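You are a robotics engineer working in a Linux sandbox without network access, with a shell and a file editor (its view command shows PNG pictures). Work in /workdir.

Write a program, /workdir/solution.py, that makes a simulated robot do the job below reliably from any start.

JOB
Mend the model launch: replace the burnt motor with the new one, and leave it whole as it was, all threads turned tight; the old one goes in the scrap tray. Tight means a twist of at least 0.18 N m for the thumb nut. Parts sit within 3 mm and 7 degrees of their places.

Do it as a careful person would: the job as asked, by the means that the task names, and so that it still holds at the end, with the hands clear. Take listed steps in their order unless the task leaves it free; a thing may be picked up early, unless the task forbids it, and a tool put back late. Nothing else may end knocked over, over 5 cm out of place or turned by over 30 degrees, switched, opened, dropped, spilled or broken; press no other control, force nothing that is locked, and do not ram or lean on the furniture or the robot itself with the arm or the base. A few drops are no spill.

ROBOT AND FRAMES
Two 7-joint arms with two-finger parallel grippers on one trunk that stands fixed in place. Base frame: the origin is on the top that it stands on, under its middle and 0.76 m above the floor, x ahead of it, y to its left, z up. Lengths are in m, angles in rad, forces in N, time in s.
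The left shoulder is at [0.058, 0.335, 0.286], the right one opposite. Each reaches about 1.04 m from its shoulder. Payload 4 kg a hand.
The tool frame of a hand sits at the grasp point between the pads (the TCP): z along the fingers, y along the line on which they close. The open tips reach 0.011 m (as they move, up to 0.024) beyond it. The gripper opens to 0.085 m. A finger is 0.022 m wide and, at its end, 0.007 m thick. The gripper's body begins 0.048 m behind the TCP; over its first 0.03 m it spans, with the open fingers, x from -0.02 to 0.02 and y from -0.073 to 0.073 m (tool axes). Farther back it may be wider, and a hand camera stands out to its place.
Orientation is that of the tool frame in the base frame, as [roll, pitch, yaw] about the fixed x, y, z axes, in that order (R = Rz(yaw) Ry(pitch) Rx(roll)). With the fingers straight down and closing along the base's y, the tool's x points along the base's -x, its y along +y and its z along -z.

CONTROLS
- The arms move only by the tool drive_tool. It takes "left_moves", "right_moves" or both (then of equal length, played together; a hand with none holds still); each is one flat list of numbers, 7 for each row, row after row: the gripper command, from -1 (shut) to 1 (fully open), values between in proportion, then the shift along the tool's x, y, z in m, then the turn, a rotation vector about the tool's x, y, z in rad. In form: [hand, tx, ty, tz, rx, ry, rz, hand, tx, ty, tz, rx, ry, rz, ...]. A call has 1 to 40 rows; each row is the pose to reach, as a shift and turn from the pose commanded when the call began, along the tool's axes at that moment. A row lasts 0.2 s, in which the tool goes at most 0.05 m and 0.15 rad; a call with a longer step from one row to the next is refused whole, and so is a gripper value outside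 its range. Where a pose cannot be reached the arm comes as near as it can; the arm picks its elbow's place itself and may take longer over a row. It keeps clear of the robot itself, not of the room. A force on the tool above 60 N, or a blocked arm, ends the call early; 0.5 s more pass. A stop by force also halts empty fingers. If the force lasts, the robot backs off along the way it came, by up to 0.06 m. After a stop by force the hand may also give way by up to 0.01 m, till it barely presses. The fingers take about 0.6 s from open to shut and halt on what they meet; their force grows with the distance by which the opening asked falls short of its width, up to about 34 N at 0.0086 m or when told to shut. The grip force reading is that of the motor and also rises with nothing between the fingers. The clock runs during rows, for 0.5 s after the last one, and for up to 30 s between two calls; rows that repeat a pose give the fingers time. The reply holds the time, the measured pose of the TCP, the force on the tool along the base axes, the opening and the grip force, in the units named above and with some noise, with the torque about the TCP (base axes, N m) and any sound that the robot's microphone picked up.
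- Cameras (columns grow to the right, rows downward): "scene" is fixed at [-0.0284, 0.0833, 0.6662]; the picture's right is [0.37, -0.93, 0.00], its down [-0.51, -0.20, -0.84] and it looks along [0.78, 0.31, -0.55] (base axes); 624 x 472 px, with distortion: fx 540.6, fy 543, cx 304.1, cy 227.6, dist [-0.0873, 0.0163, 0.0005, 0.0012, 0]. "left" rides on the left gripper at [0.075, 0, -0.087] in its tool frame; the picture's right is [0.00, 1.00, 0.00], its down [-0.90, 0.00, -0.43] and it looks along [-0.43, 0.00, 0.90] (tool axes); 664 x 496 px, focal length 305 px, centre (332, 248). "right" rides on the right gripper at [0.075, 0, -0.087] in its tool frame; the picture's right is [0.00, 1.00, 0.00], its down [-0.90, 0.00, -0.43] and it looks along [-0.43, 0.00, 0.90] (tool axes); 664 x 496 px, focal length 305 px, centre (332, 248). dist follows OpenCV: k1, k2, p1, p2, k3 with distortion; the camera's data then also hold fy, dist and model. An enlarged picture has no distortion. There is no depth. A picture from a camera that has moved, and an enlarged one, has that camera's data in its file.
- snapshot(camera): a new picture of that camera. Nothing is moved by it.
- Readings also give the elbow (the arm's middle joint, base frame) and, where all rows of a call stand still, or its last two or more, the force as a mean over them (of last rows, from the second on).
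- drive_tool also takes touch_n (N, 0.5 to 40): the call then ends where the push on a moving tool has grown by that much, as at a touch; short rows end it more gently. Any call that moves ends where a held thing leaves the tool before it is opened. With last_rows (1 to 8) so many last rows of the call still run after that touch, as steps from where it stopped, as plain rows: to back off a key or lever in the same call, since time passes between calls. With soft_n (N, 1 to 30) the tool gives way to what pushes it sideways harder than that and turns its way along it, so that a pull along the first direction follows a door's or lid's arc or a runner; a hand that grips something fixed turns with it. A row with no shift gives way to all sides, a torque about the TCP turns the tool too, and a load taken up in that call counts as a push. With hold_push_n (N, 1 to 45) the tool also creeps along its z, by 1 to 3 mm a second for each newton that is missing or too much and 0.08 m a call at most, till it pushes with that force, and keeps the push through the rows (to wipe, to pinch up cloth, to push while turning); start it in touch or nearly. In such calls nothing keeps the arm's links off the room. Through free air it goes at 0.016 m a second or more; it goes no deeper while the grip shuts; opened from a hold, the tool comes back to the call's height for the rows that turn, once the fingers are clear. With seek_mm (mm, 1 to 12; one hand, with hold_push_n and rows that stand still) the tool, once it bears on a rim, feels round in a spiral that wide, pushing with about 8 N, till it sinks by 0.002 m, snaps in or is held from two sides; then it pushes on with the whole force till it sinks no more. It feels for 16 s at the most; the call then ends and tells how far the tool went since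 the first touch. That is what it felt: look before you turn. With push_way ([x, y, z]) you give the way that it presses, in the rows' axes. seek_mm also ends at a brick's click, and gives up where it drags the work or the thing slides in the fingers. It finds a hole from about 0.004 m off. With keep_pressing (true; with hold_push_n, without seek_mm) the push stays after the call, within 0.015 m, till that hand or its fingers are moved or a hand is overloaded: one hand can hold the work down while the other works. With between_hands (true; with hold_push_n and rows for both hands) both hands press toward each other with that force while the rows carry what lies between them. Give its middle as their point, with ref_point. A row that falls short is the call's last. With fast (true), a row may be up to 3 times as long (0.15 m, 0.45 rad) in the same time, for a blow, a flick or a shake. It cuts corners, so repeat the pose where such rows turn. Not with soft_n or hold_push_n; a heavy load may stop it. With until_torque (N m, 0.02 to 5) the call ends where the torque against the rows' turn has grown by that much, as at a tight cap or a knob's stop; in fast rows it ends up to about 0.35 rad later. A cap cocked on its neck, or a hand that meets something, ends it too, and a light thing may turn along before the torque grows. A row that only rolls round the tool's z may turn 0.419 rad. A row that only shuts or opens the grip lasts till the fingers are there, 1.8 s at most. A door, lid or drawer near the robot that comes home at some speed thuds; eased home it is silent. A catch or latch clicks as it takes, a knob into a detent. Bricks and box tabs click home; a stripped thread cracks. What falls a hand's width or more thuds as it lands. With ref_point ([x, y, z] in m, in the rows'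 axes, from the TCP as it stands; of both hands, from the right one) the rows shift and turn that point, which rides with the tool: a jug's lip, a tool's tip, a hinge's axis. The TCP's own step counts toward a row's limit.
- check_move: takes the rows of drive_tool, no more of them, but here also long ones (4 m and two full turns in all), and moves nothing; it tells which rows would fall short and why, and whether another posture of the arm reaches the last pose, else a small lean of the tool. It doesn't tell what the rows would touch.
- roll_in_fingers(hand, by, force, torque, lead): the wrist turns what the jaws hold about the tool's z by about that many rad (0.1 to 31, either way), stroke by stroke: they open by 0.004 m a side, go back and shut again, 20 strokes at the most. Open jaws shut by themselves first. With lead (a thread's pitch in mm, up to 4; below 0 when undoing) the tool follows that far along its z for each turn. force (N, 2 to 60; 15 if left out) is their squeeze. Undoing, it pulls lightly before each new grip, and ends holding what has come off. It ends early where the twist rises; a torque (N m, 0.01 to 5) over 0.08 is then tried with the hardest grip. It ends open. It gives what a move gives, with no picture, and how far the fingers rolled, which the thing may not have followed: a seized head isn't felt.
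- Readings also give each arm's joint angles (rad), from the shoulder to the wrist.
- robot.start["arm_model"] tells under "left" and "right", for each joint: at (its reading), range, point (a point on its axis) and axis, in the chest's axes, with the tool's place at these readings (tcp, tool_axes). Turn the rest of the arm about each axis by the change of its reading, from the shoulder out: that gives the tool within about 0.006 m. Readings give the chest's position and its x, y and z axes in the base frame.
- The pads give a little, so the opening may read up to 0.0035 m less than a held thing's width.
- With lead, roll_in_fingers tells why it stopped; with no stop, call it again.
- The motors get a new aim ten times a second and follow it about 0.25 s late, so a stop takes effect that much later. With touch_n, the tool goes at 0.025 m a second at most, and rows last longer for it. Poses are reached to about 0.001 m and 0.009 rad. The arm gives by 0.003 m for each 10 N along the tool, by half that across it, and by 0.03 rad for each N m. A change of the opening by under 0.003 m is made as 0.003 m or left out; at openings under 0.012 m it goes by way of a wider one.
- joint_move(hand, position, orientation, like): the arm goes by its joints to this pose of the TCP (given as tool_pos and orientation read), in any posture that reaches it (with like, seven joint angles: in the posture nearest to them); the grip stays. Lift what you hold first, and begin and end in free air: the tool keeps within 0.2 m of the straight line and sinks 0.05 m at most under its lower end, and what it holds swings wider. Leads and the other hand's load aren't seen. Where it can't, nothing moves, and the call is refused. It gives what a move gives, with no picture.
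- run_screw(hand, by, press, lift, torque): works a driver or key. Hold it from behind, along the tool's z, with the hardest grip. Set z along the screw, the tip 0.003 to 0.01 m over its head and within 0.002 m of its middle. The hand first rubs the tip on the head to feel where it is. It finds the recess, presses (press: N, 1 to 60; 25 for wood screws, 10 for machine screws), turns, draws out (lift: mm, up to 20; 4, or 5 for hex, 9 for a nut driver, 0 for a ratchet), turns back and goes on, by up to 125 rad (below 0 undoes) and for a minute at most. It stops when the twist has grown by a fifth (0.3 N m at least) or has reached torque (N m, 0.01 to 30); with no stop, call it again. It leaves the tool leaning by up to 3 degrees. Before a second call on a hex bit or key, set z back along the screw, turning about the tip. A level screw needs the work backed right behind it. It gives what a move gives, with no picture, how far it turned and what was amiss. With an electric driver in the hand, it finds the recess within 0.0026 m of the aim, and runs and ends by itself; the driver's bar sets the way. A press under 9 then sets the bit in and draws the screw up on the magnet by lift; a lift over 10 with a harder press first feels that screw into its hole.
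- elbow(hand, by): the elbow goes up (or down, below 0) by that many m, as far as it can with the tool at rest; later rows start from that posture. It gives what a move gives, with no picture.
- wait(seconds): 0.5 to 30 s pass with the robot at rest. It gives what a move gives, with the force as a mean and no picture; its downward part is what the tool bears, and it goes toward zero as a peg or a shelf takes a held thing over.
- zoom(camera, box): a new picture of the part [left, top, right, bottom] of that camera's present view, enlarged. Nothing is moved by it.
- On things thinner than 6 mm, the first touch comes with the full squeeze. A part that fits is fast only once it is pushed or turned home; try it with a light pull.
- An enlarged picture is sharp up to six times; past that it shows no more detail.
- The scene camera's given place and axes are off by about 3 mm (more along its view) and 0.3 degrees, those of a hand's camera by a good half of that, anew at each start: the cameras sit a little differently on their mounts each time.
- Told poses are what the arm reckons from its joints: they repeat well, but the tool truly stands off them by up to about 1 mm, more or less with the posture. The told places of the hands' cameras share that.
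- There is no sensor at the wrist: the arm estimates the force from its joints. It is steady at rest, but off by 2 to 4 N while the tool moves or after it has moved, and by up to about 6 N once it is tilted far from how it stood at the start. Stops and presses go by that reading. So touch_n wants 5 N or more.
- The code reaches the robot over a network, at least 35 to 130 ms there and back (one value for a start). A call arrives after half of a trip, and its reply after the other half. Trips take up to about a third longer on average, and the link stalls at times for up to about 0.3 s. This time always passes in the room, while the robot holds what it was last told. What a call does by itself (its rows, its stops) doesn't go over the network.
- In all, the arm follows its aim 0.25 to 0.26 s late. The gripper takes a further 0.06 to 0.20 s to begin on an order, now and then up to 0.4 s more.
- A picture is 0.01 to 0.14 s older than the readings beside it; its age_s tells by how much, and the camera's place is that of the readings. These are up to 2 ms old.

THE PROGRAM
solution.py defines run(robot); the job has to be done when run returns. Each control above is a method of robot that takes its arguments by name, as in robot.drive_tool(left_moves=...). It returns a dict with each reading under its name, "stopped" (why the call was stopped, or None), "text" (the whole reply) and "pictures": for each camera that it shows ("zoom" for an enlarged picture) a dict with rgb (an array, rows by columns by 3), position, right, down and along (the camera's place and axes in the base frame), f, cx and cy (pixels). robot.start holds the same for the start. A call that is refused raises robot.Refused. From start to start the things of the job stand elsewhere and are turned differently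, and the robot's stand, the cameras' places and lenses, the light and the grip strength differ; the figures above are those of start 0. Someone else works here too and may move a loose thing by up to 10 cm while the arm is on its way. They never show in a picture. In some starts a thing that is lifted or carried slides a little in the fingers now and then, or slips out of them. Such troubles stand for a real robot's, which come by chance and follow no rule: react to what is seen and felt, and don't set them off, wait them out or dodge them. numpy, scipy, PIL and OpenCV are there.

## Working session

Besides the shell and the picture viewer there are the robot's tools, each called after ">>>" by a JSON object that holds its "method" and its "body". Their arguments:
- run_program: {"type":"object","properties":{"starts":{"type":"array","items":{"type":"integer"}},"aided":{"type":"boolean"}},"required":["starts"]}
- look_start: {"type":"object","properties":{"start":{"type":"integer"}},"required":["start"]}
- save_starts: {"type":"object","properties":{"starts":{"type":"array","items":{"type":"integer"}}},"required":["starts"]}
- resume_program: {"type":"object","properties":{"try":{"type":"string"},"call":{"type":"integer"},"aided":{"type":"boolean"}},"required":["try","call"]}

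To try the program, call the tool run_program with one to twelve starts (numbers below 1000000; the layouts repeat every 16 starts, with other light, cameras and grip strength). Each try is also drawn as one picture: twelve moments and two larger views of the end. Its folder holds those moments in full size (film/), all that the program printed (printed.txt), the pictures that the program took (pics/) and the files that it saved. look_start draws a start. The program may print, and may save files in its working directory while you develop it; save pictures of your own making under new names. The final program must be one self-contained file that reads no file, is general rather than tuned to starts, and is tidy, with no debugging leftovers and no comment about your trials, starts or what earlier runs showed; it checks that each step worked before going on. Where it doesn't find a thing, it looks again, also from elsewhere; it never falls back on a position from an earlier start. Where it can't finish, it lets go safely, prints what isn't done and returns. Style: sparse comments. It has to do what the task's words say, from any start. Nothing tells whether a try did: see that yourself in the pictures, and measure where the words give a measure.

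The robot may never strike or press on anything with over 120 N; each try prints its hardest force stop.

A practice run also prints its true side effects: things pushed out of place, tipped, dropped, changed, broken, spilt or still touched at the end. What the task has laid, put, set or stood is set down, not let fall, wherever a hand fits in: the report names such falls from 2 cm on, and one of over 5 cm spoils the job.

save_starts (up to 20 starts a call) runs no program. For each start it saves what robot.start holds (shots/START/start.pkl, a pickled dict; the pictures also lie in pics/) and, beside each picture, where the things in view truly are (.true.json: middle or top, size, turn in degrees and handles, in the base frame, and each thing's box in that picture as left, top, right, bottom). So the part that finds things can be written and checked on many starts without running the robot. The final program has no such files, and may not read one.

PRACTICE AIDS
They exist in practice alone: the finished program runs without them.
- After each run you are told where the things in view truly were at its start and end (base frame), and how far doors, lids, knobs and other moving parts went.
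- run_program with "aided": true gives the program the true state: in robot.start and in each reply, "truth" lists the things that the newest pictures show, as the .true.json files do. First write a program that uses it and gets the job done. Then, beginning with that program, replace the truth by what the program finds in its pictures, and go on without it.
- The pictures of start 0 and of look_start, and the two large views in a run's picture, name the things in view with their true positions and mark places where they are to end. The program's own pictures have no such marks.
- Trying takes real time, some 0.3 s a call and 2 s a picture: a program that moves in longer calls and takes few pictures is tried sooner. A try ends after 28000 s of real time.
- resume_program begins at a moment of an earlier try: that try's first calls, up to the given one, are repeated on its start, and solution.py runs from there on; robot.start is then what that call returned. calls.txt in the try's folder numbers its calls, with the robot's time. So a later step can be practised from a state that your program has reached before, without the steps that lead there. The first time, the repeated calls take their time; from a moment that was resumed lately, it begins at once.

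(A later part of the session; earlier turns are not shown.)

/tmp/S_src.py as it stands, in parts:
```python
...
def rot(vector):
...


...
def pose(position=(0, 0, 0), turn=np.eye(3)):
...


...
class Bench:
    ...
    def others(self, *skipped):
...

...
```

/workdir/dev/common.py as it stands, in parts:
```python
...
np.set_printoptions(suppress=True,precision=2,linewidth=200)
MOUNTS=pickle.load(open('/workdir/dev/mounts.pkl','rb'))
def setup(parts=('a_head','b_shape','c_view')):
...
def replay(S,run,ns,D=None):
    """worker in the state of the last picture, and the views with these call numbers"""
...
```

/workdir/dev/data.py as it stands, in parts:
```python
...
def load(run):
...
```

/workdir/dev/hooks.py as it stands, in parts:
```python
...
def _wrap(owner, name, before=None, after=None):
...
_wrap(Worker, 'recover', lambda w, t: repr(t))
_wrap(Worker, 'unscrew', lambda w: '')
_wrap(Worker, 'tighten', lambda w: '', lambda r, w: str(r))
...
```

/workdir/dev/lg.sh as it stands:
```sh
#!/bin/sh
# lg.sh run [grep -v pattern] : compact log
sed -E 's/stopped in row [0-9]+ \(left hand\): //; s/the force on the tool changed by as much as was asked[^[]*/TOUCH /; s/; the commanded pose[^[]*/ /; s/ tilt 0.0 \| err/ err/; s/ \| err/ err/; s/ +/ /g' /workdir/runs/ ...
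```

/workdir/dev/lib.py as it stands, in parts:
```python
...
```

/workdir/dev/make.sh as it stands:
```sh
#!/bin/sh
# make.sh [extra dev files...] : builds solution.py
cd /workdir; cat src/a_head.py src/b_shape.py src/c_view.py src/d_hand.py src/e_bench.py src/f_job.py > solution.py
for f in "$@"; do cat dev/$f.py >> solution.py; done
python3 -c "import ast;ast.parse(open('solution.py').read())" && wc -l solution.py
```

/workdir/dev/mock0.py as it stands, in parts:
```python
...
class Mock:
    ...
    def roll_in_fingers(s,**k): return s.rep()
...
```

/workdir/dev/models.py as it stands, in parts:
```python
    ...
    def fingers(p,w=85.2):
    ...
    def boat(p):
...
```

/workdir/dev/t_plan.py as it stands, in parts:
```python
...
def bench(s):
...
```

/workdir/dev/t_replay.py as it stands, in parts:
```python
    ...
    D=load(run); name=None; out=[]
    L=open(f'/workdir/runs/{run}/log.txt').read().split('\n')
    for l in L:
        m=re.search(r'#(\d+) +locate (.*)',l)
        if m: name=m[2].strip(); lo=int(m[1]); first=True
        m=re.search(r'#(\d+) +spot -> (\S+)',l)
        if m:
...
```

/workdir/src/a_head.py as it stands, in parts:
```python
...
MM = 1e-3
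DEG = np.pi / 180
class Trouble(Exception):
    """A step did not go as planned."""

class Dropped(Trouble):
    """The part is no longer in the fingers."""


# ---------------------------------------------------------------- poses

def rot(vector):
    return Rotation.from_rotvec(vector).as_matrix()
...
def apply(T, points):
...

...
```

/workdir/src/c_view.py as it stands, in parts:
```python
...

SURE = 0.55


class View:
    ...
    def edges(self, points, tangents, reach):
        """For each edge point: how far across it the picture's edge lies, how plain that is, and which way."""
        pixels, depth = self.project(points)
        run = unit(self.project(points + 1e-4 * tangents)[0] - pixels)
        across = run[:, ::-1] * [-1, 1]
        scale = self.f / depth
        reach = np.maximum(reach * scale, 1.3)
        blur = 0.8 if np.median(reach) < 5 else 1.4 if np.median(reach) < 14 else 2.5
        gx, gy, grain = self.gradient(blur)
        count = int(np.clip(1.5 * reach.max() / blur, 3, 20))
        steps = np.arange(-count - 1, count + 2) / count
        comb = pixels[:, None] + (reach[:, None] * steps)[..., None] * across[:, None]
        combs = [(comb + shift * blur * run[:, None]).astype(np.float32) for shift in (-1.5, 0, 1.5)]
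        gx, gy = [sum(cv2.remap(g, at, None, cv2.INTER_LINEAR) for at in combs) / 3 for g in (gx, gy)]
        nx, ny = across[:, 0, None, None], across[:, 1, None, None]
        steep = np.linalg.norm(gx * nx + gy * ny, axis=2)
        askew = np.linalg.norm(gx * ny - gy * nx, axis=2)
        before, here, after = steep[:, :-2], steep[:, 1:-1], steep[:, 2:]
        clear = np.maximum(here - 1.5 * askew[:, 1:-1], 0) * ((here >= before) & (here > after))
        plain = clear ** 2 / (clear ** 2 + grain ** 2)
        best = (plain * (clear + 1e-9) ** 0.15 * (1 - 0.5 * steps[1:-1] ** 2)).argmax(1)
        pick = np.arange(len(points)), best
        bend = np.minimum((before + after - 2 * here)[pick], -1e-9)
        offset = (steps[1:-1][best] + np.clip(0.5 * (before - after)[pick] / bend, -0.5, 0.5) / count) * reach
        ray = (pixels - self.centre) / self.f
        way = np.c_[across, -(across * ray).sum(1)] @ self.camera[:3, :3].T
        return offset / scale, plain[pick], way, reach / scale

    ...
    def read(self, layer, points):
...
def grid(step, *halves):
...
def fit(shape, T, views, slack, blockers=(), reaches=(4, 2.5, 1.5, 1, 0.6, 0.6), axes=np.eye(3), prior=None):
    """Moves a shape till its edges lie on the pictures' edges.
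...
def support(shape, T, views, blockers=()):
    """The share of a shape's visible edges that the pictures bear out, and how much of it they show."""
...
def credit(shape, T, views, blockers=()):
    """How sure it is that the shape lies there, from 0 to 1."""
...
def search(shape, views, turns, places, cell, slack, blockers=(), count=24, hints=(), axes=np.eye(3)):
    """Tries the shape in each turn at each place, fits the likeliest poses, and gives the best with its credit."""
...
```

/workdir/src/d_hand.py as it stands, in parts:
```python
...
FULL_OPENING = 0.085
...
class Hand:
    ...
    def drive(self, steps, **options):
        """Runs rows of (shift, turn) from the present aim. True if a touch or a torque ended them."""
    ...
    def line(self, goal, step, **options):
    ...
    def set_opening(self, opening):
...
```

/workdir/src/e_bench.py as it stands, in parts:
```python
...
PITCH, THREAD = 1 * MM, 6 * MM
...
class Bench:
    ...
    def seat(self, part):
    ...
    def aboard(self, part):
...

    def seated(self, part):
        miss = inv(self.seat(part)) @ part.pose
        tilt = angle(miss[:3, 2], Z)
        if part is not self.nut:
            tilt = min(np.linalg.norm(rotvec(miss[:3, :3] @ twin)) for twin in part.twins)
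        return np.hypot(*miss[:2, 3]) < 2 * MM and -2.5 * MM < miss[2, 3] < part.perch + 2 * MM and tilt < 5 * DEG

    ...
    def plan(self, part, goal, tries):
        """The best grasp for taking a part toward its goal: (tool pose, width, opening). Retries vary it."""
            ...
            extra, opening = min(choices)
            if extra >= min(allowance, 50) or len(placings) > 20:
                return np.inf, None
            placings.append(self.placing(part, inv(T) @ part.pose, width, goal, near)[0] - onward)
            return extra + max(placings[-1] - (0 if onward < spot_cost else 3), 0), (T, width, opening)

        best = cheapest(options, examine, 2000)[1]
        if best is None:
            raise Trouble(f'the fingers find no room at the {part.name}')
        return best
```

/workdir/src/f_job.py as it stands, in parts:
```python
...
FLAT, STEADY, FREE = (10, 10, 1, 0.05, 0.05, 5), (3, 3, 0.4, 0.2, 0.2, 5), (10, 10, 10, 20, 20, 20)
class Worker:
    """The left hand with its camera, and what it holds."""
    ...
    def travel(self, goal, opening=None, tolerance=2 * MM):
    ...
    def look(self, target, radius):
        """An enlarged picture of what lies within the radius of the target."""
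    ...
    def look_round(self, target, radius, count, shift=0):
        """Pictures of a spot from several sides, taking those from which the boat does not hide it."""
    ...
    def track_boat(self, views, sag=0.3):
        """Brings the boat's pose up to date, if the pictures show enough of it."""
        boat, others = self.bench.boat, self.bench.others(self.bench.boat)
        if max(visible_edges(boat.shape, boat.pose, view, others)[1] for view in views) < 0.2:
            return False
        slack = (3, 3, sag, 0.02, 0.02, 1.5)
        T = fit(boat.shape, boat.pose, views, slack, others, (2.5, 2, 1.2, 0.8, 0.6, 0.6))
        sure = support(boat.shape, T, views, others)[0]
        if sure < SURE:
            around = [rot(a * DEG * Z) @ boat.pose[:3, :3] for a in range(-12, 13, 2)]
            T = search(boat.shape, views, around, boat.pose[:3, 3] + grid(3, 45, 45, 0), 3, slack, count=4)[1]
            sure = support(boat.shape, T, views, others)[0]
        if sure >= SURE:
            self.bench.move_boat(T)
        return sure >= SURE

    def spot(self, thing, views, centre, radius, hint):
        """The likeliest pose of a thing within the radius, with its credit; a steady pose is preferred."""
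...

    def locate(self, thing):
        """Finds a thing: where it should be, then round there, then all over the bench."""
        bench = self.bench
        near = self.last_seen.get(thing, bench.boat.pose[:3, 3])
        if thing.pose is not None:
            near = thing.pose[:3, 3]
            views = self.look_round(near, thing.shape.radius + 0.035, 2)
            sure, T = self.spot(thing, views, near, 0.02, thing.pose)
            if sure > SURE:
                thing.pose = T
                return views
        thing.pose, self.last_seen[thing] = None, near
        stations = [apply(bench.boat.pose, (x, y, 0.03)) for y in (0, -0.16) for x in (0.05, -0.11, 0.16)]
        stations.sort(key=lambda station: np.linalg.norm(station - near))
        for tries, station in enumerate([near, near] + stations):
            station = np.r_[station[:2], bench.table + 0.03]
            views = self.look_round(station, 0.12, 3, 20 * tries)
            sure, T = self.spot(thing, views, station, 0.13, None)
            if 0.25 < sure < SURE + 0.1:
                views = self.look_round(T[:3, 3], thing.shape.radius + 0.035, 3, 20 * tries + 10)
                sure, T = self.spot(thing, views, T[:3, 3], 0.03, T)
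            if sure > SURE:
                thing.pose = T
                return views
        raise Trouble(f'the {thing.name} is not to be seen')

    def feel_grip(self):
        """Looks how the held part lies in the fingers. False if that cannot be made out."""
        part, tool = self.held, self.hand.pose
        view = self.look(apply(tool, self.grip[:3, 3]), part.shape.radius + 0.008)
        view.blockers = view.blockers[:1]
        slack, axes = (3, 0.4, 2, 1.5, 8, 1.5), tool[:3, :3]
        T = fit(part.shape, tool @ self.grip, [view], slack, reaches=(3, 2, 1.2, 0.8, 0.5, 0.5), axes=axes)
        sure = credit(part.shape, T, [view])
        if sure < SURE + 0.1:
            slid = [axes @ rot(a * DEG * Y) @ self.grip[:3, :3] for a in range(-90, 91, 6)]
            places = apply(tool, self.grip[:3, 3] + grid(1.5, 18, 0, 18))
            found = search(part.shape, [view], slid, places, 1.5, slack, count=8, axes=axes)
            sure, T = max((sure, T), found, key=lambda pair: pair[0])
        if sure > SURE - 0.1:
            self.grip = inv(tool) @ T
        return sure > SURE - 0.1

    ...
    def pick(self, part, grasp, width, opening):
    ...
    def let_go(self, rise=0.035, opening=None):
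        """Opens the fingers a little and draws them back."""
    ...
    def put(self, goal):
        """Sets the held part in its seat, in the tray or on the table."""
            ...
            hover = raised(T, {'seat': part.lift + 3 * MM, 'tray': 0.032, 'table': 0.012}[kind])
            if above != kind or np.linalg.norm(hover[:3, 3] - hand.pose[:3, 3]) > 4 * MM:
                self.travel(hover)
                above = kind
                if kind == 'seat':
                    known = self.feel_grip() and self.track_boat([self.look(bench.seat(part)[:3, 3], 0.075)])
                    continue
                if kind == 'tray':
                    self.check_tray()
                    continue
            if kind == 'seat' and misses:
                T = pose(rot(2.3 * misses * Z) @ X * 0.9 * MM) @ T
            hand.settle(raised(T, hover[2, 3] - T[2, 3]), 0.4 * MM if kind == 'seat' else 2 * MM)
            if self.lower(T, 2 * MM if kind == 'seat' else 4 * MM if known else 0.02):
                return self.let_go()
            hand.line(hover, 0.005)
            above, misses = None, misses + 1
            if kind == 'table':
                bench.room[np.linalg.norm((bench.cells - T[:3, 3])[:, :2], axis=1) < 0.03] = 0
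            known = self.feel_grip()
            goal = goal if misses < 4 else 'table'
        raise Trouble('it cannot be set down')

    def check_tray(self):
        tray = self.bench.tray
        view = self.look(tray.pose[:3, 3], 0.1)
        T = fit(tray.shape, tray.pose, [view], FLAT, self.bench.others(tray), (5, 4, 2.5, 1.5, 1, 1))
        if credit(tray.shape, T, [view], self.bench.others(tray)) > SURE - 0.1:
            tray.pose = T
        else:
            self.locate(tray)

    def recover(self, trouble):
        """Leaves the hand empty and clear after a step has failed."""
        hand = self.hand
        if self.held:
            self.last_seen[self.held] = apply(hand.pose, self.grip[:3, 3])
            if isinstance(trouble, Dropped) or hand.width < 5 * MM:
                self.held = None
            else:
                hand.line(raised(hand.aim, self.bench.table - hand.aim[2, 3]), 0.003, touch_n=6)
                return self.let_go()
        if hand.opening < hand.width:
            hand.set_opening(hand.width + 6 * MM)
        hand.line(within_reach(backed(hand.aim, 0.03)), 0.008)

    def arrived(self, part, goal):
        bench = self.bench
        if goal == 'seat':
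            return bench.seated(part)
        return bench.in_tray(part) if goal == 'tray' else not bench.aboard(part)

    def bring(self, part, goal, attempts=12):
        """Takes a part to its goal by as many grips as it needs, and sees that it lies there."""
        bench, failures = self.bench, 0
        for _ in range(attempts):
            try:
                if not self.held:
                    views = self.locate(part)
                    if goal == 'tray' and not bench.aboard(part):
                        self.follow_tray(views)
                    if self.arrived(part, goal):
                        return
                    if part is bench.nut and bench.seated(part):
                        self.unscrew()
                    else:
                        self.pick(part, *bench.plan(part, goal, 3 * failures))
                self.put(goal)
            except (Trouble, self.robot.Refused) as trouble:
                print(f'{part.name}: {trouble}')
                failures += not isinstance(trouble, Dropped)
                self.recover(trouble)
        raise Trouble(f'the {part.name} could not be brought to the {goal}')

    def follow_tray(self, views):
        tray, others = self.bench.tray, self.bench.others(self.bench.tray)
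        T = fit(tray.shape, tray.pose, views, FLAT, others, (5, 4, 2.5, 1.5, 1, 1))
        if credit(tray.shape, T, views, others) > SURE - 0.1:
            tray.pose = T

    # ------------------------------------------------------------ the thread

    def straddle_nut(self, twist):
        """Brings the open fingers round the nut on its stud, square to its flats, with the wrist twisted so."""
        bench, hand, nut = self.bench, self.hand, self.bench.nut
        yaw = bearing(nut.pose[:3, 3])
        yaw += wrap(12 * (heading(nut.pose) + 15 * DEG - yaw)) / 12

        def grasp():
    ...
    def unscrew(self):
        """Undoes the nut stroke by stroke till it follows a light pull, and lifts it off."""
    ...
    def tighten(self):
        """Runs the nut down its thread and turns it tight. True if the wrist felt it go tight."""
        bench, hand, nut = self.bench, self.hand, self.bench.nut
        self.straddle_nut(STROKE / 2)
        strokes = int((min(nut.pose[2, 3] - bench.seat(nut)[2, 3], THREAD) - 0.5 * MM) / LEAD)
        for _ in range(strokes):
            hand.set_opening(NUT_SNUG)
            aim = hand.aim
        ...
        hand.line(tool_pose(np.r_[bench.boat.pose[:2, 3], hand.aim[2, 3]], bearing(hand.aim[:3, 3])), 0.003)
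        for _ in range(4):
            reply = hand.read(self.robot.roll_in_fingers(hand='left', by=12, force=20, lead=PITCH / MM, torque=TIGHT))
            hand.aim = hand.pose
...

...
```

View /tmp/s1.png

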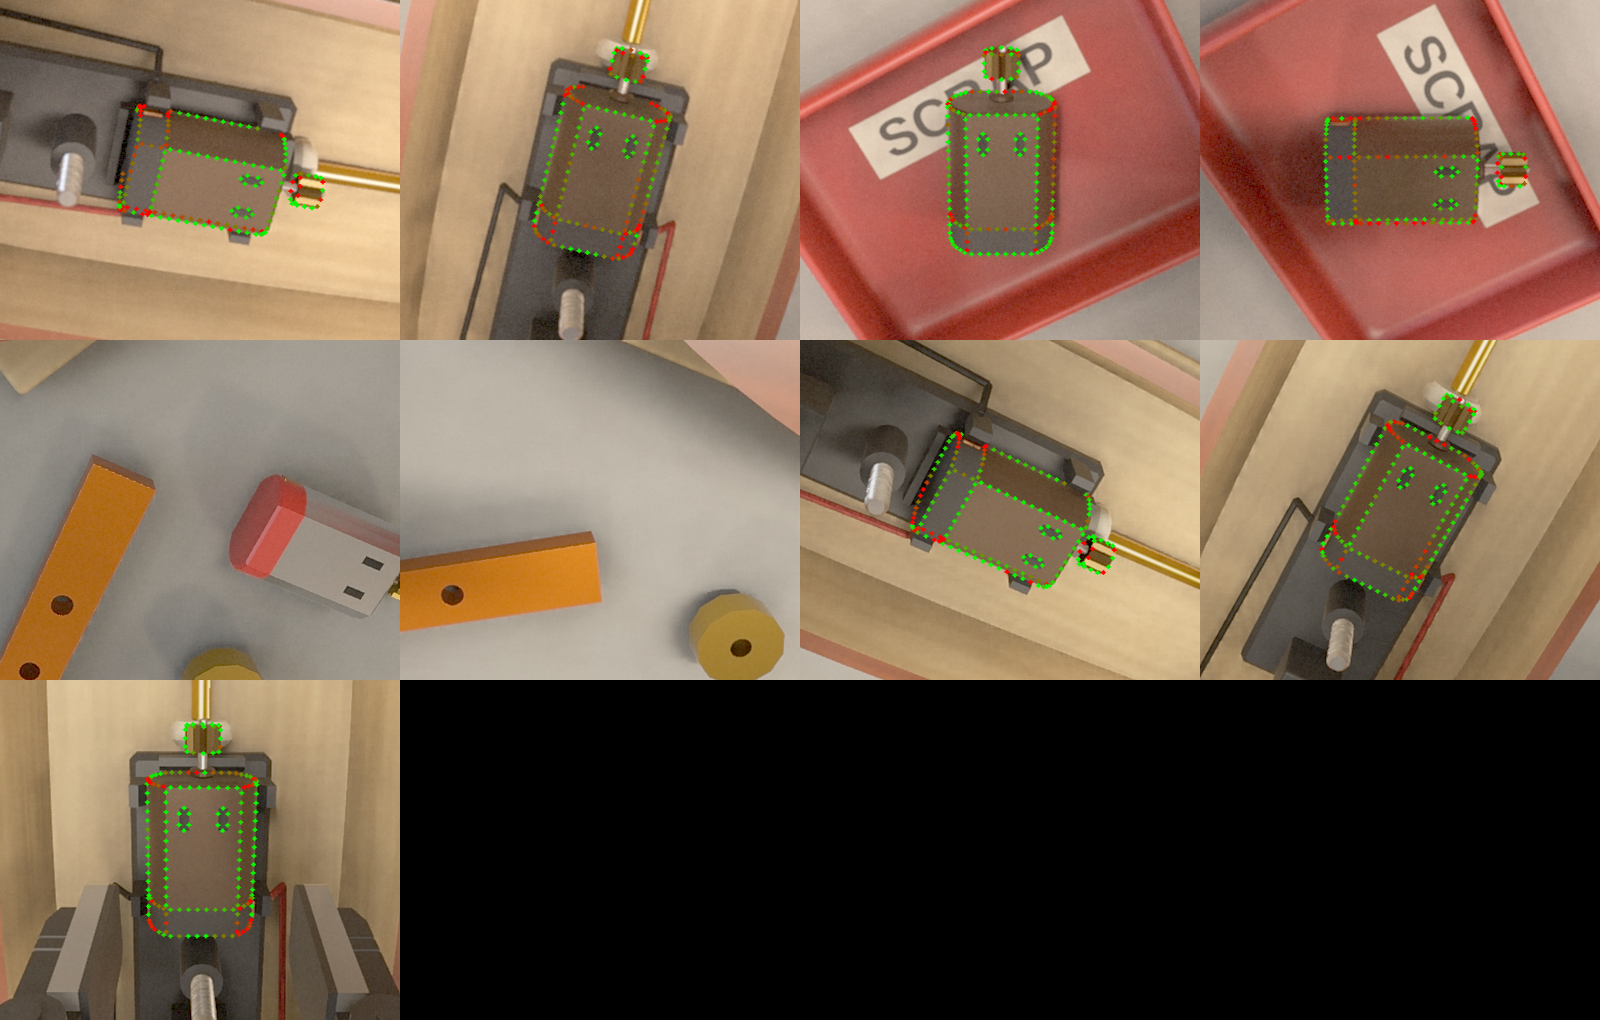

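```bash
cd /workdir/dev && export OMP_NUM_THREADS=1 OPENBLAS_NUM_THREADS=1 && cat > /tmp/b.py <<'EOF'
import sys; sys.path.insert(0,'/workdir/dev')
from common import *
import re
src=open('/workdir/src/c_view.py').read()
def variant(a,b):
    open('/workdir/src/tmp_c%s.py'%sys.argv[1],'w').write(src.replace(a,b)); S=setup(('a_head','b_shape','tmp_c'+sys.argv[1],'d_hand','e_bench','f_job')); os.remove('/workdir/src/tmp_c%s.py'%sys.argv[1]); return S
A="blur = 0.8 if np.median(reach) < 5 else"
S=variant(A,"blur = 0.8 if np.median(reach) < %s else"%sys.argv[1])
res={}
for run in ['016_start112','016_start113','016_start114','016_start116','016_start117']:
    D=load(run); L=open(f'/workdir/runs/{run}/log.txt').read().split('\n')
    for l in L:
        m=re.search(r'#(\d+) +locate (.*)',l)
        if m: name=m[2].strip(); lo=int(m[1])
        m=re.search(r'#(\d+) +spot -> (\S+)',l)
        if m:
            hi=int(m[1]); ns=[d['n'] for d in D if lo<d['n']<=hi]; lo=hi
            w,N,vs,ds=replay(S,run,ns,D); th=N[name]
            if th.pose is None or float(m[2])<.5: continue
            o=w.bench.others(th); T=S.fit(th.shape,th.pose,vs,S.STEADY,o,(6,4,2.5,2,1.2,.8,.6,.6)); c=S.support(th.shape,T,vs,o)[0]
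            bad=max(S.support(th.shape,S.fit(th.shape,T@S.pose(sh,S.rot(np.array(r)*S.DEG)),vs,S.STEADY,o,(1.2,.8,.6)),vs,o)[0] for sh,r in [((.008,0,0),(0,0,0)),((0,.006,0),(0,0,0)),((0,0,0),(60,0,0)),((0,0,0),(0,30,0))])
            res.setdefault(name,[]).append((c,bad))
for k,v in res.items(): v=np.array(v); print(sys.argv[1],k,'true min/med',v[:,0].min().round(2),np.median(v[:,0]).round(2),'false med/max',np.median(v[:,1]).round(2),v[:,1].max().round(2),'margin min',(v[:,0]-v[:,1]).min().round(2))
EOF
python3 /tmp/b.py 5 > /tmp/o1 & python3 /tmp/b.py 1.8 > /tmp/o2; wait; cat /tmp/o1 /tmp/o2
```

```text
5 thumb nut true min/med 0.3 0.88 false med/max 0.38 0.49 margin min -0.0
5 motor clamp true min/med 0.52 0.92 false med/max 0.59 0.64 margin min 0.07
5 burnt motor true min/med 0.55 0.65 false med/max 0.38 0.5 margin min 0.16
5 new motor true min/med 0.38 0.77 false med/max 0.48 0.55 margin min -0.16
1.8 thumb nut true min/med 0.29 0.85 false med/max 0.38 0.5 margin min -0.01
1.8 motor clamp true min/med 0.5 0.9 false med/max 0.57 0.62 margin min 0.05
1.8 burnt motor true min/med 0.53 0.58 false med/max 0.35 0.45 margin min 0.17
1.8 new motor true min/med 0.39 0.74 false med/max 0.46 0.53 margin min -0.14
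```

```bash
cd /workdir && python3 - <<'EOF'
def sub(f,a,b,n=1):
    s=open(f).read(); assert s.count(a)>=1,(f,a); open(f,'w').write(s.replace(a,b) if n==0 else s.replace(a,b,n))
def cut(f,a,b,new):
    s=open(f).read(); i=s.index(a); k=s.index(b,i) if b else len(s); open(f,'w').write(s[:i]+new+s[k:])
a,c,d,e,j='src/a_head.py','src/c_view.py','src/d_hand.py','src/e_bench.py','src/f_job.py'
sub(a,'''class Dropped(Trouble):
    """The part is no longer in the fingers."""
''','''class Dropped(Trouble):
    """The part is no longer in the fingers."""


class Stuck(Trouble):
    """Trying the same again is of little use."""
''')
sub(e,"raise Trouble(f'the fingers find no room at the {part.name}')","raise Stuck(f'the fingers find no room at the {part.name}')")
sub(j,'''            around = [rot(a * DEG * Z) @ boat.pose[:3, :3] for a in range(-12, 13, 2)]
            T = search(boat.shape, views, around, boat.pose[:3, 3] + grid(3, 45, 45, 0), 3, slack, count=4)[1]
''','''            around = [rot(a * DEG * Z) @ boat.pose[:3, :3] for a in range(-18, 19, 2)]
            T = search(boat.shape, views, around, boat.pose[:3, 3] + grid(3, 105, 105, 0), 3, slack, count=2)[1]
''')
cut(j,'    def locate(self','    def feel_grip','''    def locate(self, thing):
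        """Finds a thing: where it should be, then round there, then all over the bench."""
        bench, close = self.bench, thing.shape.radius + 0.035
        if thing.pose is not None:
            views = self.look_round(thing.pose[:3, 3], close, 2)
            expected, thing.pose = thing.pose, None
            self.last_seen[thing] = expected[:3, 3]
            sure, T = self.spot(thing, views, expected[:3, 3], 0.02, expected)
            if sure > (LIKELY if np.linalg.norm((T - expected)[:3, 3]) < 3 * MM else SURE):
                thing.pose = T
                return views
        near, best = self.last_seen.get(thing, bench.boat.pose[:3, 3]), (0,)
        stations = [apply(bench.boat.pose, (x, y, 0.03)) for y in (0, -0.16) for x in (0.05, -0.11, 0.16)]
        stations.sort(key=lambda station: np.linalg.norm(station - near))
        for tries, station in enumerate([near, near] + stations):
            station = np.r_[station[:2], bench.table + 0.03]
            views = self.look_round(station, 0.12, 3, 20 * tries)
            sure, T = self.spot(thing, views, station, 0.13, None)
            if 0.25 < sure < SURE + 0.15:
                views = self.look_round(T[:3, 3], close, 3, 20 * tries + 10)
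                sure, T = self.spot(thing, views, T[:3, 3], 0.03, T)
            best = max(best, (sure, T, views), key=lambda found: found[0])
            if sure > SURE:
                break
        if best[0] < LIKELY:
            raise Stuck(f'the {thing.name} is not to be seen')
        thing.pose = best[1]
        return best[2]

''')
sub(c,'SURE = 0.55\n','SURE, LIKELY = 0.55, 0.45\n')
sub(j,'SURE - 0.1:','LIKELY:',0)
sub(j,'return sure > SURE - 0.1','return sure > LIKELY')
sub(j,'''            hand.line(hover, 0.005)
''','''            if hand.line(hover, 0.004, touch_n=12):
                raise Trouble('it is caught on something')
''')
sub(j,'''                    self.check_tray()
''','''                    self.check_tray([self.look(bench.tray.pose[:3, 3], 0.1)])
''')
cut(j,'    def check_tray(self','    def recover','''    def check_tray(self, views):
        tray, others = self.bench.tray, self.bench.others(self.bench.tray)
        T = fit(tray.shape, tray.pose, views, FLAT, others, (5, 4, 2.5, 1.5, 1, 1))
        if credit(tray.shape, T, views, others) > LIKELY:
            tray.pose = T
        else:
            self.locate(tray)

''')
cut(j,'    def arrived(self','    # ------------------------------------------------------------ the thread','''    def arrived(self, part, goal):
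        bench = self.bench
        if goal == 'tray' and bench.tray.pose is None:
            self.locate(bench.tray)
        views = self.locate(part)
        if goal == 'tray' and np.linalg.norm((part.pose - bench.tray.pose)[:3, 3]) < 0.06:
            self.check_tray(views)
        return {'seat': bench.seated, 'tray': bench.in_tray, 'table': bench.ashore}[goal](part)

    def bring(self, part, goal):
        """Takes a part to its goal by as many grips as it needs, and sees that it lies there."""
        bench, failures = self.bench, 0
        for _ in range(16):
            try:
                if self.arrived(part, goal):
                    return
                if part is bench.nut and bench.seated(part):
                    self.unscrew()
                else:
                    self.pick(part, *bench.plan(part, goal, 3 * failures))
                self.put(goal)
            except (Trouble, self.robot.Refused) as trouble:
                print(f'{part.name}: {trouble}')
                failures += 4 if isinstance(trouble, Stuck) else 0 if isinstance(trouble, Dropped) else 1
                self.recover(trouble)
                if failures > 7:
                    break
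        raise Trouble(f'the {part.name} could not be brought to the {goal}')

    def take_off(self, part):
        """Parks a part on the table; one that has fallen into the hull may stay there till there is more room."""
        try:
            self.bring(part, 'table')
        except Trouble:
            if part.pose is not None and self.bench.seated(part):
                raise

    def clear_hull(self):
        bench = self.bench
        for part in bench.clamp, bench.nut:
            if part.pose is None or bench.aboard(part):
                self.bring(bench.new, 'table')
                self.bring(part, 'table')

''')
sub(e,'''    def seated(self, part):''','''    def ashore(self, part):
        return not self.aboard(part)

    def seated(self, part):''')
cut(j,'''        for _ in range(4):
            reply = hand.read(self.robot.roll''',None,'''        for _ in range(5):
            reply = hand.read(self.robot.roll_in_fingers(hand='left', by=12, force=20, lead=PITCH / MM, torque=TIGHT))
            hand.aim = hand.pose
            if tight := 'torque asked' in reply['text'] and self.resists():
                break
        self.let_go(0.03, NUT_OPEN + 4 * MM)
        return tight

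    def resists(self):
        """Whether the nut between the fingers stands a test twist without turning."""
        hand = self.hand
        hand.set_opening(0)
        firm = hand.drive([(np.zeros(3), i * 1.5 * DEG * Z) for i in range(1, 11)], until_torque=PROOF)
        hand.set_opening(NUT_OPEN)
        return firm

    def fasten(self):
        bench, nut = self.bench, self.bench.nut
        for _ in range(4):
            self.bring(nut, 'seat')
            try:
                tight = self.tighten()
                if self.arrived(nut, 'seat') and tight and nut.pose[2, 3] - bench.seat(nut)[2, 3] < THREAD / 2:
                    return
                raise Trouble('it has not gone tight on the clamp')
            except (Trouble, self.robot.Refused) as trouble:
                print(f'{nut.name}: {trouble}')
                self.recover(trouble)
        raise Trouble('the thumb nut could not be tightened')

    def inspect(self):
        bench = self.bench
        for part in bench.clamp, bench.new:
            if not self.arrived(part, 'seat'):
                raise Trouble(f'the {part.name} has left its seat')
        self.bring(bench.old, 'tray')


STROKE = 240 * DEG
LEAD = PITCH * STROKE / (2 * np.pi)
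NUT_WIDTH, NUT_SNUG, NUT_OPEN = 0.0263, 0.022, 0.036
TIGHT, PROOF = 0.42, 0.3


def run(robot):
    worker = Worker(robot)
    bench, home = worker.bench, worker.hand.pose
    steps = [('find the launch, the tray and the new motor', worker.survey),
             ('take off the thumb nut', lambda: worker.take_off(bench.nut)),
             ('take off the clamp', lambda: worker.take_off(bench.clamp)),
             ('put the burnt motor in the scrap tray', lambda: worker.bring(bench.old, 'tray')),
             ('see that nothing lies loose in the hull', worker.clear_hull),
             ('fit the new motor', lambda: worker.bring(bench.new, 'seat')),
             ('put the clamp back', lambda: worker.bring(bench.clamp, 'seat')),
             ('tighten the thumb nut', worker.fasten),
             ('look the work over', worker.inspect)]
    done = 0
    for _ in range(2):
        done = min(done, 1)
        try:
            for _, step in steps[done:]:
                step()
                done += 1
            break
        except (Trouble, robot.Refused) as trouble:
            print(f'Could not {steps[done][0]}: {trouble}')
    try:
        worker.travel(home, FULL_OPENING, 5 * MM)
    except (Trouble, robot.Refused) as trouble:
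        print(f'The hand is not back at its place: {trouble}')
    left = '; '.join(name for name, _ in steps[done:])
    print(f'Not done: {left}.' if left else 'The launch is mended.')
''')
sub('dev/hooks.py',"_wrap(Worker, 'unscrew'","_wrap(Worker, 'resists', None, lambda r, w: str(r))\n_wrap(Worker, 'unscrew'")
EOF
dev/make.sh hooks
```

```text
1621 solution.py
```

>>> {"method": "run_program", "body": {"starts": [118,119,120,121,122,123,124,125,126,127], "aided": true}}

```text
start 118: the program ran to its end; ended at 651 s after 305 calls; force stops 0; side effects: none; picture: runs/017_start118/film.png
truly, at the start (base frame, m): launch hull middle [0.698, 0.459, 0.03], turned 15.0 degrees; new motor middle [0.612, 0.268, -0.008], turned -159.0 degrees; motor clamp middle [0.688, 0.456, 0.062], turned 15.0 degrees; thumb nut middle [0.683, 0.455, 0.075], turned 15.0 degrees; burnt motor middle [0.725, 0.466, 0.045], turned 15.0 degrees; scrap tray top [0.754, 0.281, -0.016], turned -5.0 degrees; launch leaflet middle [0.736, 0.706, 0.113], turned 3.0 degrees
truly, at the end (base frame, m): launch hull middle [0.698, 0.459, 0.03], turned 15.0 degrees; new motor middle [0.725, 0.466, 0.045], turned 15.0 degrees; motor clamp middle [0.688, 0.456, 0.062], turned 16.0 degrees; thumb nut middle [0.683, 0.454, 0.075], turned -94.0 degrees; burnt motor middle [0.763, 0.281, -0.004], turned 0.0 degrees; scrap tray top [0.754, 0.281, -0.016], turned -5.0 degrees; launch leaflet middle [0.736, 0.706, 0.113], turned 3.0 degrees
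The launch is mended.

start 119: the program ran to its end; ended at 601 s after 297 calls; force stops 0; side effects: none; picture: runs/017_start119/film.png
truly, at the start (base frame, m): launch hull middle [0.736, 0.496, 0.03], turned 3.0 degrees; new motor middle [0.624, 0.276, -0.008], turned -105.0 degrees; motor clamp middle [0.725, 0.495, 0.062], turned 3.0 degrees; thumb nut middle [0.72, 0.495, 0.075], turned 3.0 degrees; burnt motor middle [0.763, 0.498, 0.045], turned 3.0 degrees; scrap tray top [0.799, 0.318, -0.016], turned 141.0 degrees
truly, at the end (base frame, m): launch hull middle [0.736, 0.496, 0.03], turned 3.0 degrees; new motor middle [0.763, 0.498, 0.045], turned 3.0 degrees; motor clamp middle [0.725, 0.496, 0.062], turned 4.0 degrees; thumb nut middle [0.72, 0.495, 0.075], turned 106.0 degrees; burnt motor middle [0.807, 0.317, -0.004], turned 3.0 degrees; scrap tray top [0.799, 0.318, -0.016], turned 141.0 degrees
The launch is mended.

start 120: the program ran to its end; ended at 1114 s after 727 calls; force stops 0; side effects: none; picture: runs/017_start120/film.png
truly, at the start (base frame, m): launch hull middle [0.74, 0.469, 0.03], turned -7.0 degrees; new motor middle [0.664, 0.3, -0.008], turned 8.0 degrees; motor clamp middle [0.729, 0.47, 0.062], turned -7.0 degrees; thumb nut middle [0.724, 0.471, 0.075], turned -7.0 degrees; burnt motor middle [0.767, 0.465, 0.045], turned -7.0 degrees; scrap tray top [0.821, 0.285, -0.016], turned -155.0 degrees
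truly, at the end (base frame, m): launch hull middle [0.74, 0.468, 0.03], turned -7.0 degrees; new motor middle [0.706, 0.25, -0.008], turned -8.0 degrees; motor clamp middle [0.619, 0.356, -0.015], turned 23.0 degrees; thumb nut middle [0.714, 0.356, -0.012], turned 69.0 degrees; burnt motor middle [0.829, 0.283, -0.004], turned -8.0 degrees; scrap tray top [0.821, 0.285, -0.016], turned -155.0 degrees
Could not fit the new motor: the new motor could not be brought to the seat / Could not fit the new motor: the new motor could not be brought to the seat / Not done: fit the new motor; put the clamp back; tighten the thumb nut; look the work over.

start 121: the program ran to its end; ended at 712 s after 337 calls; force stops 0; side effects: none; picture: runs/017_start121/film.png
truly, at the start (base frame, m): launch hull middle [0.735, 0.463, 0.03], turned -5.0 degrees; new motor middle [0.68, 0.294, -0.008], turned -90.0 degrees; motor clamp middle [0.724, 0.464, 0.062], turned -5.0 degrees; thumb nut middle [0.719, 0.464, 0.075], turned -5.0 degrees; burnt motor middle [0.763, 0.46, 0.045], turned -5.0 degrees; scrap tray top [0.858, 0.263, -0.016], turned -3.0 degrees
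truly, at the end (base frame, m): launch hull middle [0.735, 0.462, 0.03], turned -5.0 degrees; new motor middle [0.762, 0.46, 0.045], turned -5.0 degrees; motor clamp middle [0.724, 0.464, 0.062], turned -5.0 degrees; thumb nut middle [0.719, 0.464, 0.075], turned 36.0 degrees; burnt motor middle [0.867, 0.262, -0.004], turned -5.0 degrees; scrap tray top [0.858, 0.263, -0.016], turned -3.0 degrees
thumb nut: the part slipped out of the fingers / The launch is mended.

start 122: the program ran to its end; ended at 591 s after 286 calls; force stops 0; side effects: none; picture: runs/017_start122/film.png
truly, at the start (base frame, m): launch hull middle [0.726, 0.519, 0.03], turned -21.0 degrees; new motor middle [0.646, 0.313, -0.008], turned 132.0 degrees; motor clamp middle [0.716, 0.522, 0.062], turned -21.0 degrees; thumb nut middle [0.711, 0.524, 0.075], turned -21.0 degrees; burnt motor middle [0.752, 0.509, 0.045], turned -21.0 degrees; scrap tray top [0.83, 0.326, -0.016], turned 9.0 degrees; launch leaflet middle [0.743, 0.76, 0.113], turned 1.0 degrees
truly, at the end (base frame, m): launch hull middle [0.726, 0.519, 0.03], turned -20.0 degrees; new motor middle [0.752, 0.509, 0.045], turned -21.0 degrees; motor clamp middle [0.716, 0.523, 0.062], turned -21.0 degrees; thumb nut middle [0.711, 0.524, 0.075], turned 23.0 degrees; burnt motor middle [0.838, 0.325, -0.004], turned -5.0 degrees; scrap tray top [0.83, 0.326, -0.016], turned 9.0 degrees; launch leaflet middle [0.743, 0.76, 0.113], turned 1.0 degrees
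The launch is mended.

start 123: the program ran to its end; ended at 1059 s after 617 calls; force stops 0; side effects: none; picture: runs/017_start123/film.png
truly, at the start (base frame, m): launch hull middle [0.727, 0.497, 0.03], turned 6.0 degrees; new motor middle [0.861, 0.338, -0.008], turned 107.0 degrees; motor clamp middle [0.716, 0.496, 0.062], turned 6.0 degrees; thumb nut middle [0.711, 0.496, 0.075], turned 6.0 degrees; burnt motor middle [0.755, 0.501, 0.045], turned 6.0 degrees; scrap tray top [0.598, 0.275, -0.016], turned -14.0 degrees; launch leaflet middle [0.737, 0.751, 0.113], turned -2.0 degrees; scrap tray middle [0.598, 0.275, -0.006], turned -14.0 degrees
truly, at the end (base frame, m): launch hull middle [0.693, 0.504, 0.03], turned 6.0 degrees; new motor middle [0.861, 0.338, -0.008], turned 107.0 degrees; motor clamp middle [0.747, 0.329, -0.015], turned 6.0 degrees; thumb nut middle [0.674, 0.467, 0.035], turned -109.0 degrees; burnt motor middle [0.606, 0.274, -0.004], turned -9.0 degrees; scrap tray top [0.598, 0.275, -0.016], turned -14.0 degrees; launch leaflet middle [0.737, 0.751, 0.113], turned -2.0 degrees; scrap tray middle [0.598, 0.275, -0.006], turned -14.0 degrees
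thumb nut: the part slipped out of the fingers / thumb nut: something is in the way of the fingers / thumb nut: the arm does not reach its aim / thumb nut: the arm does not reach its aim / thumb nut: the arm does not reach its aim / thumb nut: something is in the way of the fingers / thumb nut: the arm does not reach its aim / thumb nut: the arm does not reach its aim / thumb nut: the arm does not reach its aim / thumb nut: something is in the way of the fingers / thumb nut: the arm does not reach its aim / thumb nut: something is in the way of the fingers / thumb nut: the arm does not reach its aim / thumb nut: the arm does not reach its aim / thumb nut: something is in the way of the fingers / thumb nut: something is in the way of the fingers / thumb nut: the arm does not reach its aim / Could not see that nothing lies loose in the hull: the thumb nut could not be brought to the table / thumb nut: the arm does not reach its aim / thumb nut: the arm does not reach its aim / thumb nut: something is in the way of the fingers / thumb nut: something is in the way of the fingers / thumb nut: the arm does not reach its aim / thumb nut: something is in the way of the fingers / thumb nut: something is in the way of the fingers / thumb nut: the arm does not reach its aim / thumb nut: something is in the way of the fingers / thumb nut: the arm does not reach its aim / thumb nut: the arm does not reach its aim / thumb nut: the arm does not reach its aim / thumb nut: the arm does not reach its aim / thumb nut: the arm does not reach its aim / Could not see that nothing lies loose in the hull: the pose is out of reach / Not done: see that nothing lies loose in the hull; fit the new motor; put the clamp back; tighten the thumb nut; look the work over.

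start 124: the program ran to its end; ended at 606 s after 289 calls; force stops 0; side effects: none; picture: runs/017_start124/film.png
truly, at the start (base frame, m): launch hull middle [0.71, 0.462, 0.03], turned -4.0 degrees; new motor middle [0.608, 0.34, -0.008], turned -119.0 degrees; motor clamp middle [0.699, 0.462, 0.062], turned -4.0 degrees; thumb nut middle [0.694, 0.463, 0.075], turned -4.0 degrees; burnt motor middle [0.738, 0.46, 0.045], turned -4.0 degrees; scrap tray top [0.895, 0.293, -0.016], turned 37.0 degrees; launch leaflet middle [0.736, 0.737, 0.113], turned 2.0 degrees
truly, at the end (base frame, m): launch hull middle [0.709, 0.463, 0.03], turned -5.0 degrees; new motor middle [0.736, 0.461, 0.045], turned -5.0 degrees; motor clamp middle [0.698, 0.463, 0.062], turned -5.0 degrees; thumb nut middle [0.693, 0.464, 0.075], turned -26.0 degrees; burnt motor middle [0.903, 0.292, -0.004], turned -5.0 degrees; scrap tray top [0.895, 0.293, -0.016], turned 37.0 degrees; launch leaflet middle [0.736, 0.737, 0.113], turned 2.0 degrees
motor clamp: the part slipped out of the fingers / The launch is mended.

start 125: the program ran to its end; ended at 638 s after 297 calls; force stops 0; side effects: none; picture: runs/017_start125/film.png
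truly, at the start (base frame, m): launch hull middle [0.744, 0.46, 0.03], turned 6.0 degrees; new motor middle [0.597, 0.303, -0.008], turned 7.0 degrees; motor clamp middle [0.734, 0.459, 0.062], turned 6.0 degrees; thumb nut middle [0.729, 0.458, 0.075], turned 6.0 degrees; burnt motor middle [0.772, 0.463, 0.045], turned 6.0 degrees; scrap tray top [0.743, 0.293, -0.016], turned -81.0 degrees
truly, at the end (base frame, m): launch hull middle [0.744, 0.461, 0.03], turned 6.0 degrees; new motor middle [0.771, 0.464, 0.045], turned 6.0 degrees; motor clamp middle [0.734, 0.46, 0.062], turned 6.0 degrees; thumb nut middle [0.728, 0.459, 0.075], turned 16.0 degrees; burnt motor middle [0.75, 0.29, -0.004], turned -9.0 degrees; scrap tray top [0.743, 0.293, -0.016], turned -81.0 degrees
The launch is mended.

start 126: the program ran to its end; ended at 1334 s after 841 calls; force stops 0; side effects: none; picture: runs/017_start126/film.png
truly, at the start (base frame, m): launch hull middle [0.73, 0.502, 0.03], turned -5.0 degrees; new motor middle [0.569, 0.276, -0.008], turned -27.0 degrees; motor clamp middle [0.719, 0.503, 0.062], turned -5.0 degrees; thumb nut middle [0.714, 0.503, 0.075], turned -5.0 degrees; burnt motor middle [0.758, 0.5, 0.045], turned -5.0 degrees; scrap tray top [0.897, 0.333, -0.016], turned -155.0 degrees; launch leaflet middle [0.742, 0.728, 0.113], turned 2.0 degrees
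truly, at the end (base frame, m): launch hull middle [0.73, 0.502, 0.03], turned -5.0 degrees; new motor middle [0.758, 0.5, 0.045], turned -5.0 degrees; motor clamp middle [0.72, 0.503, 0.062], turned -5.0 degrees; thumb nut middle [0.714, 0.503, 0.075], turned 31.0 degrees; burnt motor middle [0.905, 0.333, -0.004], turned -5.0 degrees; scrap tray top [0.897, 0.333, -0.016], turned -155.0 degrees; launch leaflet middle [0.742, 0.728, 0.113], turned 2.0 degrees
Could not fit the new motor: the new motor could not be brought to the seat / The launch is mended.

start 127: the program ran to its end; ended at 663 s after 302 calls; force stops 0; side effects: none; picture: runs/017_start127/film.png
truly, at the start (base frame, m): launch hull middle [0.728, 0.471, 0.03], turned -12.0 degrees; new motor middle [0.728, 0.288, -0.008], turned -103.0 degrees; motor clamp middle [0.717, 0.473, 0.062], turned -12.0 degrees; thumb nut middle [0.712, 0.474, 0.075], turned -12.0 degrees; burnt motor middle [0.755, 0.465, 0.045], turned -12.0 degrees; scrap tray top [0.594, 0.287, -0.016], turned 161.0 degrees; scrap tray middle [0.594, 0.287, -0.006], turned 161.0 degrees
truly, at the end (base frame, m): launch hull middle [0.728, 0.471, 0.03], turned -12.0 degrees; new motor middle [0.756, 0.466, 0.045], turned -12.0 degrees; motor clamp middle [0.717, 0.474, 0.062], turned -13.0 degrees; thumb nut middle [0.713, 0.475, 0.075], turned -62.0 degrees; burnt motor middle [0.602, 0.285, -0.004], turned -12.0 degrees; scrap tray top [0.594, 0.287, -0.016], turned 161.0 degrees; scrap tray middle [0.594, 0.287, -0.006], turned 161.0 degrees
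The launch is mended.
```

```bash
cd /workdir; dev/lg.sh 017_start120 200 | sed -n '/bring new motor -> seat/,$p' | grep -v "locate\|TOUCH" | head -30; echo; dev/lg.sh 017_start126 200 | sed -n '/bring new motor -> seat/,$p' | grep -v "locate\|TOUCH" | head -18
```

```text
 258.9 #133 bring new motor -> seat ========
 266.0 #137 spot -> 0.84 at (655.9 299.0 -8.2) yaw 8.3 err (-0.6 0.1 -0.2) tyaw 8.0 ttilt 0 
 266.0 #137 pick new motor (655.9 299.0 8.5) lean 0 wrist [51. 12.] width 30 open 39 gap 4.4
 277.8 #145 close_on -> width 30.0 grip (-0.0 0.0 17.1) credit 0.71 
 279.1 #146 put seat
 279.1 #147 feel_grip -> True 0.84 grip (0.3 -0.1 16.7) at (656.8 299.3 7.5) yaw 8.9 tilt 1.0 err (0.3 -0.5 0.6) tyaw 9.0 ttilt 0 
 283.6 #149 lower -> True aim (703.8 255.2 8.0) lean 1 wrist [63. 14.] off (0.6 0.6 1.2) 
 292.0 #156 spot -> 0.84 at (703.6 255.6 -8.8) yaw 7.8 err (-0.9 -0.4 -0.8) tyaw 8.0 ttilt 0 
 292.0 #156 pick new motor (703.6 255.6 7.9) lean 0 wrist [60. 15.] width 30 open 39 gap 4.4
 306.4 #165 close_on -> width 30.0 grip (0.2 0.0 16.5) credit 0.74 
 307.8 #166 put seat
 307.8 #167 feel_grip -> True 0.83 grip (0.6 -0.1 16.0) at (705.3 255.4 7.8) yaw 7.8 tilt 0.9 err (-0.3 -0.6 1.0) tyaw 8.0 ttilt 0 
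 311.6 #169 lower -> True aim (698.3 250.1 7.2) lean 1 wrist [61. 0.] off (1.1 -0.9 1.1) 
 320.2 #176 spot -> 0.89 at (699.4 249.4 -8.8) yaw -7.2 tilt 0.1 err (-0.2 -0.5 -0.8) tyaw -7.0 ttilt 0 
 320.2 #176 pick new motor (699.4 249.5 7.9) lean 0 wrist [60. 0.] width 30 open 39 gap 4.4
 331.1 #181 close_on -> width 30.0 grip (-0.2 0.0 16.7) credit 0.75 
 332.5 #182 put seat
 332.5 #183 feel_grip -> True 0.82 grip (0.1 -0.0 16.2) at (699.7 249.3 7.1) yaw -7.0 tilt 1.0 err (0.2 -0.6 1.2) tyaw -7.0 ttilt 0 
 335.8 #185 lower -> True aim (698.9 250.2 7.4) lean 1 wrist [62. -0.] off (1.2 -0.2 0.9) 
 344.2 #192 spot -> 0.90 at (699.1 249.9 -8.7) yaw -7.5 tilt 0.1 err (-0.4 -0.1 -0.7) tyaw -8.0 ttilt 0 
 344.2 #192 pick new motor (699.1 249.9 8.0) lean 0 wrist [60. 0.] width 30 open 39 gap 4.4
 355.8 #197 close_on -> width 30.0 grip (0.1 0.0 16.9) credit 0.74 
 357.2 #198 put seat
 357.2 #199 feel_grip -> True 0.80 grip (0.2 -0.0 16.4) at (699.5 249.7 7.0) yaw -7.5 tilt 0.9 err (-0.1 -0.3 0.1) tyaw -8.0 ttilt 0 
 360.7 #201 lower -> True aim (698.8 250.1 7.6) lean 1 wrist [61. -0.] off (0.4 -0.7 1.1) 
 369.1 #208 spot -> 0.89 at (697.7 250.0 -8.7) yaw -7.6 tilt 0.1 err (-0.9 0.0 -0.7) tyaw -8.0 ttilt 0 
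 369.1 #208 pick new motor (697.7 250.0 8.0) lean 0 wrist [59. -0.] width 30 open 39 gap 4.4
 380.4 #214 close_on -> width 30.0 grip (0.3 0.0 16.7) credit 0.75 
 381.8 #215 put seat
 381.8 #216 feel_grip -> True 0.81 grip (0.8 -0.0 16.3) at (698.4 249.6 7.5) yaw -7.5 tilt 1.0 err (-0.2 -0.3 0.6) tyaw -8.0 ttilt 0 

 256.1 #134 bring new motor -> seat ========
 265.3 #138 spot -> 0.87 at (562.2 279.4 -9.4) yaw -27.3 err (-0.2 -0.0 -1.4) tyaw -27.0 ttilt 0 
 265.3 #138 pick new motor (562.2 279.4 7.3) lean 0 wrist [ 38. -21.] width 30 open 39 gap 4.4
 275.1 #143 close_on -> width 29.9 grip (-0.1 0.0 17.5) credit 0.82 
 276.4 #144 put seat
 276.4 #145 feel_grip -> True 0.87 grip (0.7 -0.0 16.8) at (563.2 279.2 5.9) yaw -27.8 tilt 1.0 err (0.9 -0.3 0.1) tyaw -28.0 ttilt 0 
 280.4 #147 lower -> True aim (568.9 278.0 7.1) lean 1 wrist [40. 2.] off (0.3 0.1 1.7) 
 288.5 #154 spot -> 0.89 at (568.7 278.1 -9.5) yaw -4.9 err (0.2 -0.5 -1.5) tyaw -5.0 ttilt 0 
 288.5 #154 pick new motor (568.7 278.1 7.2) lean 0 wrist [39. 1.] width 30 open 39 gap 4.4
 301.4 #161 close_on -> width 29.9 grip (0.2 0.0 17.1) credit 0.73 
 302.8 #162 put seat
 302.8 #163 feel_grip -> True 0.83 grip (1.0 -0.0 16.3) at (570.0 277.7 6.5) yaw -4.8 tilt 1.0 err (0.5 0.1 0.6) tyaw -5.0 ttilt 0 
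 305.9 #165 lower -> True aim (568.6 278.0 6.7) lean 1 wrist [40. 1.] off (-0.2 -0.1 1.7) 
 313.8 #172 spot -> 0.89 at (568.4 277.8 -9.5) yaw -5.0 err (-0.1 -0.9 -1.5) tyaw -5.0 ttilt 0 
 313.8 #172 pick new motor (568.4 277.8 7.2) lean 0 wrist [39. 1.] width 30 open 39 gap 4.4
 324.7 #178 close_on -> width 29.9 grip (0.9 0.0 16.6) credit 0.75 
 326.0 #179 put seat
 326.0 #180 feel_grip -> True 0.82 grip (1.7 0.0 15.8) at (569.4 277.7 6.5) yaw -4.9 tilt 1.1 err (0.9 0.1 0.6) tyaw -5.0 ttilt 0 
```

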